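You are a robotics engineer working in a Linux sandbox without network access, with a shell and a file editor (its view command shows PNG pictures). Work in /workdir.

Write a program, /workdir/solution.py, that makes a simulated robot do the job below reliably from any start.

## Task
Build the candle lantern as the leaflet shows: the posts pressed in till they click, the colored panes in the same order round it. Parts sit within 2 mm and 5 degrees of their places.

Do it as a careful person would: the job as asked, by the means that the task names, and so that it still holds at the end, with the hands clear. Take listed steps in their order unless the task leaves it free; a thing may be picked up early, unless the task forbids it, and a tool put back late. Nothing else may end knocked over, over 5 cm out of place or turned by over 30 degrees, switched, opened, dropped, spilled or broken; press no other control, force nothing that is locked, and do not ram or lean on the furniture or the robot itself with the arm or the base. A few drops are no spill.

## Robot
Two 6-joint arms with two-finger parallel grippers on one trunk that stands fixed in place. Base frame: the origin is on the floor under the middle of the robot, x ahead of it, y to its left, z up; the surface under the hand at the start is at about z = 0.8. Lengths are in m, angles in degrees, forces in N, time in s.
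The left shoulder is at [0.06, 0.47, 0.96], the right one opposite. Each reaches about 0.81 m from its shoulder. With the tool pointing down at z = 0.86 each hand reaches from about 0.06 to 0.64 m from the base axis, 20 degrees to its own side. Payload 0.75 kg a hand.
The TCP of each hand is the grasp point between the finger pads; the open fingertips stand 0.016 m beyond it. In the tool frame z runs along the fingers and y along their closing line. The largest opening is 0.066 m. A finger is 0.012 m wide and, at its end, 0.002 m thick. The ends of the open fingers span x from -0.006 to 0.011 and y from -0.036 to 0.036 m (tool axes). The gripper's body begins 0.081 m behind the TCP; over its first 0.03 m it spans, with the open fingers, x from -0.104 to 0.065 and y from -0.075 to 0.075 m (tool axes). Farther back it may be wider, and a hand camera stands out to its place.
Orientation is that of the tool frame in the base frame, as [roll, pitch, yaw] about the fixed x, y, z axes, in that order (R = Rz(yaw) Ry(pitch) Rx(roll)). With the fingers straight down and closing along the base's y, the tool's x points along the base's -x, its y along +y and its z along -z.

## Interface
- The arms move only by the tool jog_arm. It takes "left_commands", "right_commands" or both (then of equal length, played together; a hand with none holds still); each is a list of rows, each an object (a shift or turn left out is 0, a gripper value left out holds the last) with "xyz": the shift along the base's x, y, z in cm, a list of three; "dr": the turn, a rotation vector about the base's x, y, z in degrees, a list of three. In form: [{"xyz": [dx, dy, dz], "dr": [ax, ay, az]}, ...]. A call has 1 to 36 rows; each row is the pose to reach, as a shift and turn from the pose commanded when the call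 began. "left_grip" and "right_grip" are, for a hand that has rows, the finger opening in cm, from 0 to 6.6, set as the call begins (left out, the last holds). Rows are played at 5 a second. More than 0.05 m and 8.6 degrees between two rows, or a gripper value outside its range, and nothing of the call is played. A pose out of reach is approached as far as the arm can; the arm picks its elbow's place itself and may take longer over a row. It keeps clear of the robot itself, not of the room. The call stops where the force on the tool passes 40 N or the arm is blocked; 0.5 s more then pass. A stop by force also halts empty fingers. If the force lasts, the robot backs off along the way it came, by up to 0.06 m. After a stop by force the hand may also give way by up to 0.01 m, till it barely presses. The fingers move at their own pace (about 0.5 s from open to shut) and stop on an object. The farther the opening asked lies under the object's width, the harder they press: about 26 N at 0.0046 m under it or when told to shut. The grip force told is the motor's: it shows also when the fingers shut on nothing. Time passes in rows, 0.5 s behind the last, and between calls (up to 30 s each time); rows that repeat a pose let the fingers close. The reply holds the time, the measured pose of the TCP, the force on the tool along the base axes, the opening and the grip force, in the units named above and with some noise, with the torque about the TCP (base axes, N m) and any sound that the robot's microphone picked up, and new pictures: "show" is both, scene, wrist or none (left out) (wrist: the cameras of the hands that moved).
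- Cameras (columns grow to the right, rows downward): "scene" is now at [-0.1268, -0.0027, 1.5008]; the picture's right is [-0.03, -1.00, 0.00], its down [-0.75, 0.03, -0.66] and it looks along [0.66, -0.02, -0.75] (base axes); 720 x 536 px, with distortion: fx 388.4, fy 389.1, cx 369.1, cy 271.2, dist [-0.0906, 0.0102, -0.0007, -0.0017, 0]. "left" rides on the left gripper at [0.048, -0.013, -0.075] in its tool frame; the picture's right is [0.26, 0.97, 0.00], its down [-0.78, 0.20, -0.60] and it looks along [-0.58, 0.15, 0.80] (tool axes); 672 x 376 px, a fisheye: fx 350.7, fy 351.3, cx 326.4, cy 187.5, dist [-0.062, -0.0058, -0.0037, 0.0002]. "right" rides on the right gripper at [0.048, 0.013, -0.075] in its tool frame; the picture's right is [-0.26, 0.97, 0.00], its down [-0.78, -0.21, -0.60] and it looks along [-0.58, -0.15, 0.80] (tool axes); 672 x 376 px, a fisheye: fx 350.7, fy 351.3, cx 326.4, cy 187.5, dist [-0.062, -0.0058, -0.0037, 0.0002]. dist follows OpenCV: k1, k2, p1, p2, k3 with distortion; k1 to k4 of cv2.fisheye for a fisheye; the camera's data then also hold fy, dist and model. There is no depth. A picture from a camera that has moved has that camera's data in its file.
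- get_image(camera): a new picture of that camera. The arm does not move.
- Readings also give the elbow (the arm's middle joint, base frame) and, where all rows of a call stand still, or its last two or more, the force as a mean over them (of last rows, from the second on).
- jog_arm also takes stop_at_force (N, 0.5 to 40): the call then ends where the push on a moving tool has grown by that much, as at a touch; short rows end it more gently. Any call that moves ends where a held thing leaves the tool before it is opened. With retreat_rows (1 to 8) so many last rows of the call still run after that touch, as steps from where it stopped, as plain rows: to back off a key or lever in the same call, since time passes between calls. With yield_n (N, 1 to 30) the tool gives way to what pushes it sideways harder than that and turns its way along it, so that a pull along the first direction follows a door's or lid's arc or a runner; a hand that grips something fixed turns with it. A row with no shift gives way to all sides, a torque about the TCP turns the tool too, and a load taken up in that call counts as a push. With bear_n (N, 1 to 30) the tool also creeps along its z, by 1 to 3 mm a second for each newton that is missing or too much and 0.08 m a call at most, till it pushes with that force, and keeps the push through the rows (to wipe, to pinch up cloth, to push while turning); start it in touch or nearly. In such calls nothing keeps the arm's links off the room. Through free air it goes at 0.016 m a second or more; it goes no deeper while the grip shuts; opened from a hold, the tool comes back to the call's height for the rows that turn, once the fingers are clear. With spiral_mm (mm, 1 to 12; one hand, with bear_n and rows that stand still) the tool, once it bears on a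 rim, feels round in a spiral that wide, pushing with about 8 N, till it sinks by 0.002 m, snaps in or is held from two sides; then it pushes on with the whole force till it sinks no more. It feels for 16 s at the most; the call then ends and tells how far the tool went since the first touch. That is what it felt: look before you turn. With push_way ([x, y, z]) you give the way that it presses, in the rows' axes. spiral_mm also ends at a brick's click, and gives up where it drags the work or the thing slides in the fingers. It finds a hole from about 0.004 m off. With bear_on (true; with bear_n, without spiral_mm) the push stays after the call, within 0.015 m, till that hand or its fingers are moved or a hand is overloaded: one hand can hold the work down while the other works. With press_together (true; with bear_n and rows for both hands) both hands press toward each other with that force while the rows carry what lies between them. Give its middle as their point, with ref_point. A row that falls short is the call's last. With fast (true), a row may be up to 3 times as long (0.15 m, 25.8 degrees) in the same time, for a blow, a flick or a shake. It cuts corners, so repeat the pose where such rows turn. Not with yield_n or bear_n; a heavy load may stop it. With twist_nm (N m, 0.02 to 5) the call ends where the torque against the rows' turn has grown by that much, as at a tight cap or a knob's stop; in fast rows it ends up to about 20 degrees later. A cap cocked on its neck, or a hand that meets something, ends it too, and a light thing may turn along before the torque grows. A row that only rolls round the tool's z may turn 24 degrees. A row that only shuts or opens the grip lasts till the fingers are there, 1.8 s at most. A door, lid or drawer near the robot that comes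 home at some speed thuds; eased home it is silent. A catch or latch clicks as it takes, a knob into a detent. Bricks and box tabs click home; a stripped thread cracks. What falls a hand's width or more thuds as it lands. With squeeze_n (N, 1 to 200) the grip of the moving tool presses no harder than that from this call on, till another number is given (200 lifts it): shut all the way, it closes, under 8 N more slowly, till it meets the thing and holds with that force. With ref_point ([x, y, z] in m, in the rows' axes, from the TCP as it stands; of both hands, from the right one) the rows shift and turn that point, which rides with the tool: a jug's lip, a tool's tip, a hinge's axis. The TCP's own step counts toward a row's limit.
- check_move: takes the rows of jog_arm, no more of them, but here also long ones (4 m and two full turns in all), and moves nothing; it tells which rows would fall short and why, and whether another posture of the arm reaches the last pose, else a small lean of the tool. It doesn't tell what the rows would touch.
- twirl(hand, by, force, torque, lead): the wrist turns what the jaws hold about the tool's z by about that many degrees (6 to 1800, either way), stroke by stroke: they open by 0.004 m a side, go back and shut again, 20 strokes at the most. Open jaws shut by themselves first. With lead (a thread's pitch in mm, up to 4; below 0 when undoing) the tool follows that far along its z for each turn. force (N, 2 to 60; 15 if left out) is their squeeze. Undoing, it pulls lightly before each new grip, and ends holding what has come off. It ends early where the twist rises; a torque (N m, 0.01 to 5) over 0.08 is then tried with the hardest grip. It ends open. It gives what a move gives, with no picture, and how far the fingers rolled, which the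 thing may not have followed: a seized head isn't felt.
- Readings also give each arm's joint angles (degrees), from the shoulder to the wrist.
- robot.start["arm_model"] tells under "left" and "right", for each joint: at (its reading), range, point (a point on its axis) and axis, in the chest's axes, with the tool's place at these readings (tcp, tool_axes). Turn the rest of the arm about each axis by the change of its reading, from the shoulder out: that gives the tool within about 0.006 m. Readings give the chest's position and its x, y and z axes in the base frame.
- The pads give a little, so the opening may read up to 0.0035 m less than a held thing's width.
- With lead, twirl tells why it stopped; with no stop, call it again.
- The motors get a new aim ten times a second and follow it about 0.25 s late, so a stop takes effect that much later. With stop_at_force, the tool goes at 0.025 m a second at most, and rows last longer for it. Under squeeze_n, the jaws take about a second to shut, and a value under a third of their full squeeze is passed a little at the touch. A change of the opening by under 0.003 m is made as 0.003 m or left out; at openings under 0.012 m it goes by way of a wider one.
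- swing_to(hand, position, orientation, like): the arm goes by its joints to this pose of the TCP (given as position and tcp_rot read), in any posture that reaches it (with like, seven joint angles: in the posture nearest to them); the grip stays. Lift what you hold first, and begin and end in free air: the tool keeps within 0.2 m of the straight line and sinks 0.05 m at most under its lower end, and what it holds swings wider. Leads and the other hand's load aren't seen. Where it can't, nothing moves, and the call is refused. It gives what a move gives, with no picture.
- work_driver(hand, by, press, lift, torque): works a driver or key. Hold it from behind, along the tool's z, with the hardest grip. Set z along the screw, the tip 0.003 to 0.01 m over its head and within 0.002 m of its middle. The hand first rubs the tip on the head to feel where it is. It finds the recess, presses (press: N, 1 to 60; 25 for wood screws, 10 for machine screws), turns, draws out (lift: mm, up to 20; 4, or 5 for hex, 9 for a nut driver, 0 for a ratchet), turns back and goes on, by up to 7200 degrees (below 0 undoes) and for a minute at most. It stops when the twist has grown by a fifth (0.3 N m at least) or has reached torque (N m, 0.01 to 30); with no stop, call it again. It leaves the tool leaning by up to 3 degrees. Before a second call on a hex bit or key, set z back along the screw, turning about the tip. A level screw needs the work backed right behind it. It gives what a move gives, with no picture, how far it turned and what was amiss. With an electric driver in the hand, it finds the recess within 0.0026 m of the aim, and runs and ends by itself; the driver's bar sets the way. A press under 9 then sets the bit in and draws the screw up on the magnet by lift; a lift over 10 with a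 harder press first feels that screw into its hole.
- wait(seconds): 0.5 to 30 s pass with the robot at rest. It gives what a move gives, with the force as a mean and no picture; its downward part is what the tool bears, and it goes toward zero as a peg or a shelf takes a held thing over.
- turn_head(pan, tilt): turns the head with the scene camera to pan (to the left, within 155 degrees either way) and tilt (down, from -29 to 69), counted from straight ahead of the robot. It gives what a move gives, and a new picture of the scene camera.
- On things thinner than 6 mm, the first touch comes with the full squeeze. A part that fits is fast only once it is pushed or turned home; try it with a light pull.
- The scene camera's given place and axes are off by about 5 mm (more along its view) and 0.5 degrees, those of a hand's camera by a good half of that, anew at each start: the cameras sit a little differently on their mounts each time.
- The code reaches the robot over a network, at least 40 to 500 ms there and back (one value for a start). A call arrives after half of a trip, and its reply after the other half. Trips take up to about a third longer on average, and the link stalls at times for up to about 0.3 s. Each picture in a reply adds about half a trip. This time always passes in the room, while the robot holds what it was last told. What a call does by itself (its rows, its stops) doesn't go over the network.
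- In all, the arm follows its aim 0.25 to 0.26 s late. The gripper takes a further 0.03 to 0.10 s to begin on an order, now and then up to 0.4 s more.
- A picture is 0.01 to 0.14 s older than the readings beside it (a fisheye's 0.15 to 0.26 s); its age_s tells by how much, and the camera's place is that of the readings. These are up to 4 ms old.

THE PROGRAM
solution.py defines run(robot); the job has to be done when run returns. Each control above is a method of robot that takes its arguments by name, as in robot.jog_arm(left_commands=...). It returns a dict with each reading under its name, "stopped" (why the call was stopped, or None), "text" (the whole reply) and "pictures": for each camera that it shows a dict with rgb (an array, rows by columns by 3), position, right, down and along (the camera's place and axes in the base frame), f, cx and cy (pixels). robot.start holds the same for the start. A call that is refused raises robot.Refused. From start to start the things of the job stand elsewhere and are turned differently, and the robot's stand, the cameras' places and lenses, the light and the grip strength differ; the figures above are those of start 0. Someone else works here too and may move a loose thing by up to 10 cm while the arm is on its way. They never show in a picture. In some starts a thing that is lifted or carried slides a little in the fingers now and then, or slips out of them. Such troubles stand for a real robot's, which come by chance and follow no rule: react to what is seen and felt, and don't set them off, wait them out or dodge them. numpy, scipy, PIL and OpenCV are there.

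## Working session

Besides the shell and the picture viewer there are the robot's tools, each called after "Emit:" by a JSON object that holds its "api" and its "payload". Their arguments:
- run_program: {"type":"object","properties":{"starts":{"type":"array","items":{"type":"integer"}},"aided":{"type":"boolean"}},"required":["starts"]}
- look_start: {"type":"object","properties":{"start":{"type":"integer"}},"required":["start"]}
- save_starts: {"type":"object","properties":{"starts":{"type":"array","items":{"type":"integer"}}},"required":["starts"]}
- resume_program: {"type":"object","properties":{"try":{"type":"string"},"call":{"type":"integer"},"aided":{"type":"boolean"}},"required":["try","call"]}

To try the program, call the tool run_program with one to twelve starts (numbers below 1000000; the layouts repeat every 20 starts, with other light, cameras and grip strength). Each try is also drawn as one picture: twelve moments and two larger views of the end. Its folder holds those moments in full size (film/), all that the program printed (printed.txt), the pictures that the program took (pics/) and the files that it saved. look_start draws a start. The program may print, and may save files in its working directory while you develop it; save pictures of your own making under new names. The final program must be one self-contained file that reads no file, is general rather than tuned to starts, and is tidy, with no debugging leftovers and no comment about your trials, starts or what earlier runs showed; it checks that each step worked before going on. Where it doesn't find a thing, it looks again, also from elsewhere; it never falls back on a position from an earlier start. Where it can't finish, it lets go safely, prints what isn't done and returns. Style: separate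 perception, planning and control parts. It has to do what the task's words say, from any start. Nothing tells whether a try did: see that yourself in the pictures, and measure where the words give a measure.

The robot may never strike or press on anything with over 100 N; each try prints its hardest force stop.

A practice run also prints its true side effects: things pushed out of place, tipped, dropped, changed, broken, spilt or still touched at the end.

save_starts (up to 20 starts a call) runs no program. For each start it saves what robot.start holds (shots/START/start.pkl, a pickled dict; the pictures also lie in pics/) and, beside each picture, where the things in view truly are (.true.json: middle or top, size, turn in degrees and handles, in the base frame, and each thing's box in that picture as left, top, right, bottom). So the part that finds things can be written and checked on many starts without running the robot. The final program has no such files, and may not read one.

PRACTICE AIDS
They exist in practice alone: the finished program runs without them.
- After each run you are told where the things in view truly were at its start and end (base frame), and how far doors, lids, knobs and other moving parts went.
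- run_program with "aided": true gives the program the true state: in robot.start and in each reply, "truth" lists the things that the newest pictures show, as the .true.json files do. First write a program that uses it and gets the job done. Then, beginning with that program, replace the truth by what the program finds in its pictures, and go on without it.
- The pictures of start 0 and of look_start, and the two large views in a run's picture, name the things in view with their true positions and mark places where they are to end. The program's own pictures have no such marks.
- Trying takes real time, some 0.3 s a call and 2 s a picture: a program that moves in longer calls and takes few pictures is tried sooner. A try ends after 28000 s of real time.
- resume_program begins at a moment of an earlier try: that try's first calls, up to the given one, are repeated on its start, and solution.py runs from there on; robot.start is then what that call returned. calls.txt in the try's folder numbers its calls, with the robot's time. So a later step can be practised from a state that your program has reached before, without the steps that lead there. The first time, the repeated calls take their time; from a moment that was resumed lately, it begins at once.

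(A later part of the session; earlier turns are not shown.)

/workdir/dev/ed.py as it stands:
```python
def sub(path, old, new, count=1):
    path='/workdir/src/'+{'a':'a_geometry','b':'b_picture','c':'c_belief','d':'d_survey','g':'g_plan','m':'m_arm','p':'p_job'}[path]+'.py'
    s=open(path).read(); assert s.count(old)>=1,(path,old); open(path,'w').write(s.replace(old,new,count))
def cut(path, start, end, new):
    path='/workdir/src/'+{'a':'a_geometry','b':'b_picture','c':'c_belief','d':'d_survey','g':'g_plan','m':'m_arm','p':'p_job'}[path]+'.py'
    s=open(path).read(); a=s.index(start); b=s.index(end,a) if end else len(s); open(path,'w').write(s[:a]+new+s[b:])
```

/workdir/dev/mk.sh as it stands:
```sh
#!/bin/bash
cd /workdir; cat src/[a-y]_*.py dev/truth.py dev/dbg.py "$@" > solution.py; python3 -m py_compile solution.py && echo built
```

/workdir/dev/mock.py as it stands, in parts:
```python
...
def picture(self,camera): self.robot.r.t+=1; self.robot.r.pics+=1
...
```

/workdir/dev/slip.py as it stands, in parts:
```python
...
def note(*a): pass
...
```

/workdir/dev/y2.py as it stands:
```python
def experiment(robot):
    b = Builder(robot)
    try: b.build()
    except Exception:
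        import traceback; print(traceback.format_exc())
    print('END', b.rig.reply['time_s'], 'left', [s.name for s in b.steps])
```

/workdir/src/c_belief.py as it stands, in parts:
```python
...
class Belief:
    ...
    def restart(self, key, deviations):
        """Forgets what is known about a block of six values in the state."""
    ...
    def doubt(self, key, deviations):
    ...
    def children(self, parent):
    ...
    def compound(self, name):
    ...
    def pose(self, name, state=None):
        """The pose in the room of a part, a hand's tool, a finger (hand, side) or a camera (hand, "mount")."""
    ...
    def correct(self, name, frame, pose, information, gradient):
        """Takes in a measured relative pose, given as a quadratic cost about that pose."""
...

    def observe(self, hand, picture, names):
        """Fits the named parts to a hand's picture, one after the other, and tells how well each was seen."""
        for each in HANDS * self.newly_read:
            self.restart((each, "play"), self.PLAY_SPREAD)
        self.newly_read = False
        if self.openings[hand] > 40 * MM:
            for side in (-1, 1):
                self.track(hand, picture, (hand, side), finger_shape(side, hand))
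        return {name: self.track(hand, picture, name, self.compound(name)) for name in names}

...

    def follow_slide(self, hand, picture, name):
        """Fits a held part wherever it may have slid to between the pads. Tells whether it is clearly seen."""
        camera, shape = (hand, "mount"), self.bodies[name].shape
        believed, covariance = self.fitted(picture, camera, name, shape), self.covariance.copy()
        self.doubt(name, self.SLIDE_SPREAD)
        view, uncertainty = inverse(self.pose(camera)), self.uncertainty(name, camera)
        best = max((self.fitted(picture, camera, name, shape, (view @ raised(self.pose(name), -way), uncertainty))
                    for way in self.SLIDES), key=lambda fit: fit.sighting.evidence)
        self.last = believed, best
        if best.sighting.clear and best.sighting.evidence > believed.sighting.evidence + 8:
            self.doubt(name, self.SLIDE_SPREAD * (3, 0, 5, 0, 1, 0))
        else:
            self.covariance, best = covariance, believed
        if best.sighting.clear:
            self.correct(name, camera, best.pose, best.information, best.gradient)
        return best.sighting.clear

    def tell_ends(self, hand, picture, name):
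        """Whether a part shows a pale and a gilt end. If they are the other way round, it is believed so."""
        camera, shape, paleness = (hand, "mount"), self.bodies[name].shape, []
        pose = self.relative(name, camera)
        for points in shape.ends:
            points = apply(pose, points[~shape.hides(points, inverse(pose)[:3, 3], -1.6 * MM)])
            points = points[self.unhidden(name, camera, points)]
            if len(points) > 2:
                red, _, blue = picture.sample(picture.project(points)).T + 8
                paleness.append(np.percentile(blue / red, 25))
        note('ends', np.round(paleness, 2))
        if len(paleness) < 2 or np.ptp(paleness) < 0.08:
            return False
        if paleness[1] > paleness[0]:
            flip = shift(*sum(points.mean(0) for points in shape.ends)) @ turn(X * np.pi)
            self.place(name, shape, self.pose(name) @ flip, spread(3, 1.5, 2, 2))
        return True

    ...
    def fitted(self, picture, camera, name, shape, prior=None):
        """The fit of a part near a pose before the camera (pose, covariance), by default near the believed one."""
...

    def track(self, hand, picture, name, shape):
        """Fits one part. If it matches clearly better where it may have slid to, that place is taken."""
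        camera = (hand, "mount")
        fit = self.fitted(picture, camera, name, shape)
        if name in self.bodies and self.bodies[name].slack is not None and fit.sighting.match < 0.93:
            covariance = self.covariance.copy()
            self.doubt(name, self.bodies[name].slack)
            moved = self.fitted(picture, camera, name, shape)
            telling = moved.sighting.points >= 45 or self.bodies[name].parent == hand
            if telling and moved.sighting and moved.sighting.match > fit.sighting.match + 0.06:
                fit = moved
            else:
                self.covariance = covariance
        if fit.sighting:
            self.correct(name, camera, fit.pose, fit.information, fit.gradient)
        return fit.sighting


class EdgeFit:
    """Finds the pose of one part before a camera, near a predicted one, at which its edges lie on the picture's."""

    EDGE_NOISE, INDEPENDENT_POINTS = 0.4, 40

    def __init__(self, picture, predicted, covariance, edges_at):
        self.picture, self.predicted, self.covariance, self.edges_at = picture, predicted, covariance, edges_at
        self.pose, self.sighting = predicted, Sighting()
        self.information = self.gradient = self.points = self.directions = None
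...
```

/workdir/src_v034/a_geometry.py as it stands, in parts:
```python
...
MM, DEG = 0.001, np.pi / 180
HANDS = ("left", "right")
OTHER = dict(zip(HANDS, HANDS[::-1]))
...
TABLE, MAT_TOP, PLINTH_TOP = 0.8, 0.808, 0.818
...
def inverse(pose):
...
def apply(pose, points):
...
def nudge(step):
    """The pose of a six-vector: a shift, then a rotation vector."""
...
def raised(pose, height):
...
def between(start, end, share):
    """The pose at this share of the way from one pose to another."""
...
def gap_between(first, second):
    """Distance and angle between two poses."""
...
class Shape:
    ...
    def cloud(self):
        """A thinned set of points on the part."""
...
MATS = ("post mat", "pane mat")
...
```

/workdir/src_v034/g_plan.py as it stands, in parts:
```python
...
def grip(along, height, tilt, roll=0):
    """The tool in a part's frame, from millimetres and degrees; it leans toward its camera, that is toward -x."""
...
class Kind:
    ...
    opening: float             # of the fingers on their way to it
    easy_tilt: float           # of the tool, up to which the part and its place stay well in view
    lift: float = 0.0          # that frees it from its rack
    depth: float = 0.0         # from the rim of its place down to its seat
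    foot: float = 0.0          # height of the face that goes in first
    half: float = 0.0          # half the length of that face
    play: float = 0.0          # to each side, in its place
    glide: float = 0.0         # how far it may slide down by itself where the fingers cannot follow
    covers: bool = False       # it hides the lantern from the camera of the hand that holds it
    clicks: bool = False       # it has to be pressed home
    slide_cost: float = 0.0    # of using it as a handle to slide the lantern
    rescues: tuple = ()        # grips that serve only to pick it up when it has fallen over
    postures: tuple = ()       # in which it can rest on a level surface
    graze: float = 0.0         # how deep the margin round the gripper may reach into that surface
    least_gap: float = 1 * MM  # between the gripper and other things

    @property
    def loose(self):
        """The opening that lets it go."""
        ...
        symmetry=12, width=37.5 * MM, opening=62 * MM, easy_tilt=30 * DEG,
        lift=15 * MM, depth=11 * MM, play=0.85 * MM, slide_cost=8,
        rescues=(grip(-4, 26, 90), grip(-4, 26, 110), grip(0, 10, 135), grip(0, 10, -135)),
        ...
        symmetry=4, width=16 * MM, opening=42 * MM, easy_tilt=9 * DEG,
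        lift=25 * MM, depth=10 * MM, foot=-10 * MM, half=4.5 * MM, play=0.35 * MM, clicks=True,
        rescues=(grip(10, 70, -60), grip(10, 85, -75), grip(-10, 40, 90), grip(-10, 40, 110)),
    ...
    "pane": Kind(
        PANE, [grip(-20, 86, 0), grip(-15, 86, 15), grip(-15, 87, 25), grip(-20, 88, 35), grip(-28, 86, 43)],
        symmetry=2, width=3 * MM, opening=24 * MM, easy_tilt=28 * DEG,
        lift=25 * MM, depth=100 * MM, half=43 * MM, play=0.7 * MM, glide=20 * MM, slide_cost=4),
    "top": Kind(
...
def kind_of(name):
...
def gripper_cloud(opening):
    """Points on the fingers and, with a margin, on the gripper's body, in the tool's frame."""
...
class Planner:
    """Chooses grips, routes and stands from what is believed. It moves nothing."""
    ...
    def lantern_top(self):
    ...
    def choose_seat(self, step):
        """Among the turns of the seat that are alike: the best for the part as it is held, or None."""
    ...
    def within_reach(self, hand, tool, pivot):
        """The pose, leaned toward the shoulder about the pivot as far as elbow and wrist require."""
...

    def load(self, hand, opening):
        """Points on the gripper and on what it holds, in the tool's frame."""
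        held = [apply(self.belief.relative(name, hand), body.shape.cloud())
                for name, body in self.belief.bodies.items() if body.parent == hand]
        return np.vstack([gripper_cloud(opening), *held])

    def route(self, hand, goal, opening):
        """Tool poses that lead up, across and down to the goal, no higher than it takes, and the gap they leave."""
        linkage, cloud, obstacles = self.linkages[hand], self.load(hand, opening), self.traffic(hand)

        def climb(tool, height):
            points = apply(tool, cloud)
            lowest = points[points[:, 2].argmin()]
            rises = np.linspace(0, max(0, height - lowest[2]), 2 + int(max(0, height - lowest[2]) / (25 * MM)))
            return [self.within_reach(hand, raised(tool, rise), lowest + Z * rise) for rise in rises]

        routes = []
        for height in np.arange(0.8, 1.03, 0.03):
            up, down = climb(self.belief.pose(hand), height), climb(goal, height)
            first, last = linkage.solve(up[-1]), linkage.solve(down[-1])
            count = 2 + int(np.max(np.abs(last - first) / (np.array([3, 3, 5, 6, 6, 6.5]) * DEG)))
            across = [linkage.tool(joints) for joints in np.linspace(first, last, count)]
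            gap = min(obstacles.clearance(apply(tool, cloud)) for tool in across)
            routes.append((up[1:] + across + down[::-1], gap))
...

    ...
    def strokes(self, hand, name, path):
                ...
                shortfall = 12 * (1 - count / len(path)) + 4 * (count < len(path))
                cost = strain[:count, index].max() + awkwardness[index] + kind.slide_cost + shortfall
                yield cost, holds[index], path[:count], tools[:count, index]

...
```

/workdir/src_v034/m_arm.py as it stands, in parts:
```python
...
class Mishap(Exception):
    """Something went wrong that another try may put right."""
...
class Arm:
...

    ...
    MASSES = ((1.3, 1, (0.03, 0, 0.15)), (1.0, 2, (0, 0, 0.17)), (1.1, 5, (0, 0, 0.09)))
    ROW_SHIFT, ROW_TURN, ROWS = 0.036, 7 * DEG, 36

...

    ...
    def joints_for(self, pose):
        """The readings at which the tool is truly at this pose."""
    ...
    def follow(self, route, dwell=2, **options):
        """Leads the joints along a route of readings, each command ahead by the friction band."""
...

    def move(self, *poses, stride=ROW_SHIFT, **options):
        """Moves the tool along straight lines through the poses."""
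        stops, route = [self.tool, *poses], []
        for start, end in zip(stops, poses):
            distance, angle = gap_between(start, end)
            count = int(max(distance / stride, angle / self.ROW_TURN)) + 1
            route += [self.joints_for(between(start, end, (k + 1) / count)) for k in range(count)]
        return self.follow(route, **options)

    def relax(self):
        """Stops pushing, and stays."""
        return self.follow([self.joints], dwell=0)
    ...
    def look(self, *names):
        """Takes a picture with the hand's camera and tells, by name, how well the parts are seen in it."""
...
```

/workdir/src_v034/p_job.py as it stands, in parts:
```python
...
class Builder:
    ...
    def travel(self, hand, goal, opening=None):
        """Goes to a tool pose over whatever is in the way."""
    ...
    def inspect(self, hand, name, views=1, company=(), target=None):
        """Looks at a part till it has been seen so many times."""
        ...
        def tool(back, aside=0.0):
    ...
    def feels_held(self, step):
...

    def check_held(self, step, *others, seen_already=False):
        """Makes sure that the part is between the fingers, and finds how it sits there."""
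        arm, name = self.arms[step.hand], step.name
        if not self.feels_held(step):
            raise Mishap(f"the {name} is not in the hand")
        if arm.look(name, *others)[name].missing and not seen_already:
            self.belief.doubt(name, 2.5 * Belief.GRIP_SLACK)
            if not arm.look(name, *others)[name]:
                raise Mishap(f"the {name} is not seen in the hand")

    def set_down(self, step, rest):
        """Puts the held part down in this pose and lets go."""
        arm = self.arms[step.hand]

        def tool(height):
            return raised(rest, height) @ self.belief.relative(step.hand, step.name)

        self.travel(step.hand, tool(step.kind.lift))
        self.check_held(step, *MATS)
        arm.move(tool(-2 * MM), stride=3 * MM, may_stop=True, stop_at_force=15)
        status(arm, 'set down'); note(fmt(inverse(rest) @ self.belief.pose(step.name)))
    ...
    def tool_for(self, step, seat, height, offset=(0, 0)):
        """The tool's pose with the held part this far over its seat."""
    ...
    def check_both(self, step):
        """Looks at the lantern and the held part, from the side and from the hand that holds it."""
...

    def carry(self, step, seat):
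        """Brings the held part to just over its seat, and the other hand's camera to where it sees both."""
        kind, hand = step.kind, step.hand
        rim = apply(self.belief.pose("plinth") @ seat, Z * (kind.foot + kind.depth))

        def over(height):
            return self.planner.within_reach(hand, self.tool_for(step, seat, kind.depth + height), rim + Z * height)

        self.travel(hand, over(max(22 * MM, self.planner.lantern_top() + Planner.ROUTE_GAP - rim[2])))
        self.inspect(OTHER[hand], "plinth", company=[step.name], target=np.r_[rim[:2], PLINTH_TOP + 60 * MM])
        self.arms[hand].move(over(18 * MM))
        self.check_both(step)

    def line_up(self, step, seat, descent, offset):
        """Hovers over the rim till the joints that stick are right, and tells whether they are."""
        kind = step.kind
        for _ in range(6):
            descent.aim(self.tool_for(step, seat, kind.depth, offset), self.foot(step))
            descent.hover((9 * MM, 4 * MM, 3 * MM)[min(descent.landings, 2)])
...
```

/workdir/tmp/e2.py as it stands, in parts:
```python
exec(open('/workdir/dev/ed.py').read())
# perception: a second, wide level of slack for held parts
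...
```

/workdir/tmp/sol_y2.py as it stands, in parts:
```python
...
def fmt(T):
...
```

```bash
cd /workdir && export OMP_NUM_THREADS=1 && python3 - <<'E'
exec(open('dev/ed.py').read())
cut('c','    def follow_slide(','    def tell_ends(self','''    def follow_slide(self, name, pictures):
        """Fits a held part to pictures (hand, picture) in turn, also from wherever it may have slid between the pads.

        What matches best is believed. Tells whether the part is clearly seen.
        """
        body, mean, covariance, outcomes = self.bodies[name], self.mean, self.covariance, []
        down = -self.pose(body.parent)[2, :3] * (1, 0, 1)
        for slid, way in [(False, 0), *((True, way) for way in self.SLIDES)]:
            self.mean, self.covariance = mean.copy(), covariance.copy()
            self.mean[self.blocks[name]][:3] += way * down
            self.doubt(name, slid * self.SLIDE_SPREAD)
            sightings = [self.track(hand, picture, name, body.shape) for hand, picture in pictures]
            merit = sum(sighting.evidence - 20 * slid for sighting in sightings)
            outcomes.append((merit, sightings, self.mean, self.covariance))
        _, sightings, self.mean, self.covariance = max(outcomes, key=lambda outcome: outcome[0])
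        note('  slide', name, [round(o[0]) for o in outcomes], sightings, fmt(nudge(self.mean[self.blocks[name]])))
        return any(sighting.clear for sighting in sightings)

''')
cut('c','    def track(self','class EdgeFit','''    def track(self, hand, picture, name, shape, slack=None):
        """Fits one part. If it matches clearly better within the slack, it is believed to have moved."""
        camera = (hand, "mount")
        fit = self.fitted(picture, camera, name, shape)
        if slack is not None and fit.sighting.match < 0.93:
            covariance = self.covariance.copy()
            self.doubt(name, slack)
            moved = self.fitted(picture, camera, name, shape)
            telling = moved.sighting.points >= 45 or self.bodies[name].parent == hand
            if telling and moved.sighting and moved.sighting.match > fit.sighting.match + 0.06:
                fit = moved
            else:
                self.covariance = covariance
        if fit.sighting:
            self.correct(name, camera, fit.pose, fit.information, fit.gradient)
        return fit.sighting


''')
sub('c','{name: self.track(hand, picture, name, self.compound(name)) for name in names}','{name: self.track(hand, picture, name, self.compound(name), self.bodies[name].slack) for name in names}')
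sub('g','''    covers: bool''','''    slide: float = 0.0         # how far it may slide down between the pads and still be held
    covers: bool''')
sub('g','''    slide_cost: float = 0.0    # of using it as a handle to slide the lantern''','''    handle_cost: float = 0.0   # of using it as a handle to slide the lantern''')
sub('g','play=0.85 * MM, slide_cost=8','play=0.85 * MM, slide=12 * MM, handle_cost=8')
sub('g','play=0.35 * MM, clicks=True','play=0.35 * MM, slide=22 * MM, clicks=True')
sub('g','glide=20 * MM, slide_cost=4','glide=20 * MM, slide=28 * MM, handle_cost=4')
sub('g','kind.slide_cost','kind.handle_cost')
sub('g','[grip(-20, 86, 0), grip(-15, 86, 15), grip(-15, 87, 25), grip(-20, 88, 35), grip(-28, 86, 43)]','[grip(-15, 74, 0), grip(-12, 75, 15), grip(-12, 77, 25), grip(-16, 80, 35), grip(-28, 86, 43)]')
cut('g','    def load(self','    def route(self','''    def load(self, hand, opening):
        """Points on the gripper and on what it holds, wherever that may slide to, in the tool's frame."""
        view = inverse(self.belief.pose(hand))
        held = [apply(view @ raised(self.belief.pose(name), -way), kind_of(name).shape.cloud())
                for name in self.belief.children(hand) for way in (0, kind_of(name).slide)]
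        return np.vstack([gripper_cloud(opening), *held])

''')
sub('m','ROW_SHIFT, ROW_TURN, ROWS = 0.036, 7 * DEG, 36','ROW_SHIFT, ROW_TURN, ROWS, LOADED_PACE = 0.036, 7 * DEG, 36, 0.35')
cut('m','    def move(self','    def relax(','''    def move(self, *poses, stride=ROW_SHIFT, **options):
        """Moves the tool along straight lines through the poses, gently if it holds something."""
        stops, route = [self.tool, *poses], []
        pace = self.LOADED_PACE if self.belief.children(self.hand) else 1
        for start, end in zip(stops, poses):
            distance, angle = gap_between(start, end)
            count = int(max(distance / min(stride, pace * self.ROW_SHIFT), angle / (pace * self.ROW_TURN))) + 1
            route += [self.joints_for(between(start, end, (k + 1) / count)) for k in range(count)]
        return self.follow(route, **options)

''')
cut('p','    def check_held(','    def set_down(','''    def check_held(self, step, *others, seen_already=False):
        """Makes sure that the part is between the fingers, and finds how it sits there."""
        arm, name = self.arms[step.hand], step.name
        if not self.feels_held(step):
            raise Mishap(f"the {name} is not in the hand")
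        if arm.look(name, *others)[name].missing and not seen_already:
            self.check_slide(step, step.hand)

    def check_slide(self, step, *hands):
        """Finds with these hands' cameras, in turn, how far the held part has slid between the pads."""
        pictures = {hand: self.rig.picture(hand) for hand in dict.fromkeys(hands)}
        if not (self.feels_held(step) and self.belief.follow_slide(step.name, [(hand, pictures[hand]) for hand in hands])):
            raise Mishap(f"the {step.name} is not seen in the hand")

''')
sub('p','''        self.travel(step.hand, tool(step.kind.lift))
        self.check_held(step, *MATS)
''','''        self.travel(step.hand, tool(step.kind.lift + step.kind.slide))
        arm.look(step.name, *MATS)
''')
cut('p','    def carry(self','    def line_up(','''    def carry(self, step, seat):
        """Brings the held part to just over its seat, and the other hand's camera to where it sees both."""
        kind, hand, watcher = step.kind, step.hand, OTHER[step.hand]
        rim, clear = apply(self.belief.pose("plinth") @ seat, Z * (kind.foot + kind.depth)), 18 * MM + kind.slide

        def over(height):
            return self.planner.within_reach(hand, self.tool_for(step, seat, kind.depth + height), rim + Z * height)

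        self.travel(hand, over(max(clear, self.planner.lantern_top() + Planner.ROUTE_GAP - rim[2])))
        self.inspect(watcher, "plinth", target=np.r_[rim[:2], PLINTH_TOP + 60 * MM])
        self.arms[hand].move(over(clear))
        self.check_slide(step, watcher, hand, watcher)
        if self.planner.choose_seat(step) is None:
            raise Mishap(f"the {step.name} has slid too far between the pads")
        self.arms[hand].move(over(18 * MM))
        self.check_both(step)

''')
E
grep -n "newly_read" src/*.py; grep -n "company" src/p_job.py; cat dev/mock.py | head -80
```

```text
src/c_belief.py:84:        self.joints, self.openings, self.newly_read = {}, {}, True
src/c_belief.py:197:        for each in HANDS * self.newly_read:
src/c_belief.py:199:        self.newly_read = False
src/m_arm.py:31:                self.reply, self.belief.newly_read = reply, True
119:    def inspect(self, hand, name, views=1, company=(), target=None):
121:        for seen in self.glances(hand, self.belief.middle(name) if target is None else target, name, *company):
164:    def reach_for(self, hand, name, hold, company, opening):
165:        """Puts the open fingers round a part, guided by the hand's camera, which follows the first of the company."""
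173:        if not arm.look(*company)[company[0]]:
176:        if arm.look(*company)[company[0]].missing:
412:        company = ["plinth"] if name in self.belief.pieces("plinth") else ["plinth", name]
413:        self.reach_for(hand, name, hold, company, kind_of(name).opening)
import sys,os,pickle,json
os.makedirs('/workdir/tmp/mock',exist_ok=True); os.chdir('/workdir/tmp/mock')
exec(open('/workdir/solution.py').read())
CL=gripper_cloud(.066)
class Mock:
    class Refused(Exception): pass
    def __init__(s,n):
        s.start=pickle.load(open(f'/workdir/shots/{n}/start.pkl','rb')); s.start['truth']=json.load(open(f'/workdir/shots/{n}/pics/000_scene.true.json'))['things']
        s.aim={h:read_pose(s.start,h) for h in HANDS}; s.w={h:.066 for h in HANDS}; s.t=0; s.q={h:Linkage(h).solve(s.aim[h]) for h in HANDS}; s.pics=0
    def reply(s):
        r={'time_s':s.t,'stopped':None,'heard':'snap','truth':[]}
        for h in HANDS:
            T=Linkage(h).tool(s.q[h]); r[h+'_position']=T[:3,3]; r[h+'_tcp_rot']=Rotation.from_matrix(T[:3,:3]).as_euler('xyz',degrees=True); r[h+'_width']=max(s.w[h],.036 if s.w[h]==0 else 0); r[h+'_contact_force']=[0,0,0]
        return r
    def settle(s,h):
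        a=Arm.__new__(Arm); a.linkage=Linkage(h); c=a.linkage.solve(s.aim[h]); c=2*c-a.resting(c)
        if np.any(c<Linkage.LOW-3*DEG) or np.any(c>Linkage.HIGH+3*DEG): print('LIMIT',h,c/DEG)
        s.q[h]=s.q[h]+.05*(c-s.q[h]); s.q[h]=np.clip(s.q[h],c-Arm.BAND,c+Arm.BAND)
    def swing_to(s,hand,position,orientation):
        s.aim[hand]=posed(Rotation.from_euler('xyz',orientation,degrees=True).as_matrix(),position); s.settle(hand); s.t+=1; return s.reply()
    def turn_head(s,pan,tilt): return {**s.reply(),'pictures':s.start['pictures']}
    def jog_arm(s,**k):
        for h in HANDS:
            if h+'_commands' in k:
                a=s.aim[h]; assert 1<=len(k[h+'_commands'])<=36
                for c in k[h+'_commands']:
                    n=posed(turn(np.array(c['dr'])*DEG)@a,a[:3,3]+np.array(c['xyz'])/100); d,g=gap_between(s.aim[h],n); assert d<.05 and g<8.6*DEG; s.aim[h]=n; s.settle(h); s.t+=.2; s.gap=min(getattr(s,'gap',1),GRIPPER.distance(apply(inverse(s.aim[OTHER[h]])@n,CL)))
                if h+'_grip' in k: s.w[h]=k[h+'_grip']/100
        s.t+=.7; return s.reply()
def picture(self,camera): self.robot.r.t+=1; self.robot.r.pics+=1
Rig.picture=picture; Belief.observe=lambda s,h,p,names:{n:Sighting(100,1) for n in names}; Belief.recognise=lambda *a: False; Belief.tell_ends=lambda *a: True
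Builder.feels_held=lambda s,step: True
for n in map(int,sys.argv[1:]):
    if os.path.exists('out.txt'): os.remove('out.txt')
    m=Mock(n); t0=time.process_time(); run(m); o=open('out.txt').read(); builtins.print(n,'cpu %.0f'%(time.process_time()-t0),'pics',m.pics,'handgap %.0f'%(m.gap/MM),'limits',o.count('LIMIT'),o[o.find('Traceback'):] if 'Traceback' in o else o.splitlines()[-1])
```

```bash
cd /workdir && export OMP_NUM_THREADS=1 && python3 - <<'E'
exec(open('dev/ed.py').read())
sub('c','''    def observe(self, hand, picture, names):
        """Fits the named parts to a hand's picture, one after the other, and tells how well each was seen."""
        for each in HANDS * self.newly_read:
            self.restart((each, "play"), self.PLAY_SPREAD)
        self.newly_read = False
''','''    def renew_play(self):
        """After new readings, the play in the arms is unknown again."""
        for hand in HANDS * self.newly_read:
            self.restart((hand, "play"), self.PLAY_SPREAD)
        self.newly_read = False

    def observe(self, hand, picture, names):
        """Fits the named parts to a hand's picture, one after the other, and tells how well each was seen."""
        self.renew_play()
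''')
sub('c','''        body, mean, covariance, outcomes = self.bodies[name]''','''        self.renew_play()
        body, mean, covariance, outcomes = self.bodies[name]''')
sub('p','''        pictures = {hand: self.rig.picture(hand) for hand in dict.fromkeys(hands)}
        if not (self.feels_held(step) and self.belief.follow_slide(step.name, [(hand, pictures[hand]) for hand in hands])):
''','''        pictures = {hand: (hand, self.rig.picture(hand)) for hand in dict.fromkeys(hands)}
        if not (self.feels_held(step) and self.belief.follow_slide(step.name, [pictures[hand] for hand in hands])):
''')
E
sed -i 's/Belief.tell_ends=lambda \*a: True/Belief.tell_ends=Belief.follow_slide=lambda *a: True/' dev/mock.py dev/mock2.py; grep -c follow_slide dev/mock.py dev/mock2.py
dev/mk.sh dev/y2.py; (python3 dev/mock.py 0 1 2 3 4 5 6 7 8 9 > tmp/m1.txt 2>&1 &); python3 dev/mock.py 10 11 12 13 14 15 16 17 18 19 2>&1 | cut -c1-200; sleep 10; cut -c1-200 tmp/m1.txt
```

```text
dev/mock.py:1
dev/mock2.py:0
built
END 1104.3000000000727 left []
10 cpu 65 pics 237 handgap 40 limits 0 PRINT END 1104.3000000000727 left []
END 1062.4000000000738 left []
11 cpu 63 pics 230 handgap 40 limits 0 PRINT END 1062.4000000000738 left []
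END 848.200000000037 left []
12 cpu 48 pics 187 handgap 40 limits 0 PRINT END 848.200000000037 left []
END 931.7000000000465 left []
13 cpu 44 pics 206 handgap 40 limits 0 PRINT END 931.7000000000465 left []
END 995.600000000059 left []
14 cpu 48 pics 234 handgap 37 limits 0 PRINT END 995.600000000059 left []
END 954.4000000000493 left []
15 cpu 43 pics 206 handgap 40 limits 0 PRINT END 954.4000000000493 left []
END 889.100000000042 left []
16 cpu 44 pics 198 handgap 40 limits 0 PRINT END 889.100000000042 left []
While fitting the first post: the first post cannot be found.
While fitting the first post: the first post cannot be found.
While fitting the first post: the first post cannot be found.
While fitting the first post: the first post cannot be found.
While fitting the first post: the first post cannot be found.
END 205.59999999999746 left ['first post', 'second post', 'third post', 'fourth post', 'pink pane', 'blue pane', 'green pane', 'yellow pane', 'top']
17 cpu 79 pics 29 handgap 40 limits 0 PRINT END 205.59999999999746 left ['first post', 'second post', 'third post', 'fourth post', 'pink pane', 'blue pane', 'green pane', 'yellow pane', 'top']
END 868.9000000000384 left []
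18 cpu 31 pics 203 handgap 40 limits 0 PRINT END 868.9000000000384 left []
While fitting the first post: the first post cannot be found.
While fitting the first post: the first post cannot be found.
While fitting the first post: the first post cannot be found.
While fitting the first post: the first post cannot be found.
While fitting the first post: the first post cannot be found.
END 192.59999999999806 left ['first post', 'second post', 'third post', 'fourth post', 'pink pane', 'blue pane', 'green pane', 'yellow pane', 'top']
19 cpu 53 pics 29 handgap 40 limits 0 PRINT END 192.59999999999806 left ['first post', 'second post', 'third post', 'fourth post', 'pink pane', 'blue pane', 'green pane', 'yellow pane', 'top']
END 893.9000000000441 left []
0 cpu 55 pics 182 handgap 40 limits 0 PRINT END 893.9000000000441 left []
END 1077.0000000000684 left []
1 cpu 51 pics 228 handgap 40 limits 0 PRINT END 1077.0000000000684 left []
END 887.0000000000434 left []
2 cpu 52 pics 187 handgap 40 limits 0 hold pink pane [-12.   0.  74.] mm [ 0. -0.  0.] deg tilt 0
END 887.2000000000409 left []
3 cpu 41 pics 203 handgap 40 limits 0 PRINT END 887.2000000000409 left []
END 911.5000000000464 left []
4 cpu 45 pics 185 handgap 40 limits 0 PRINT END 911.5000000000464 left []
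END 902.3000000000442 left []
5 cpu 51 pics 187 handgap 40 limits 0 PRINT END 902.3000000000442 left []
END 989.0000000000584 left []
6 cpu 44 pics 212 handgap 22 limits 0 PRINT END 989.0000000000584 left []
END 949.8000000000546 left []
7 cpu 46 pics 186 handgap 40 limits 0 PRINT END 949.8000000000546 left []
END 937.0000000000493 left []
8 cpu 49 pics 190 handgap 40 limits 0 PRINT END 937.0000000000493 left []
END 1003.0000000000618 left []
9 cpu 49 pics 230 handgap 40 limits 0 PRINT END 1003.0000000000618 left []
```

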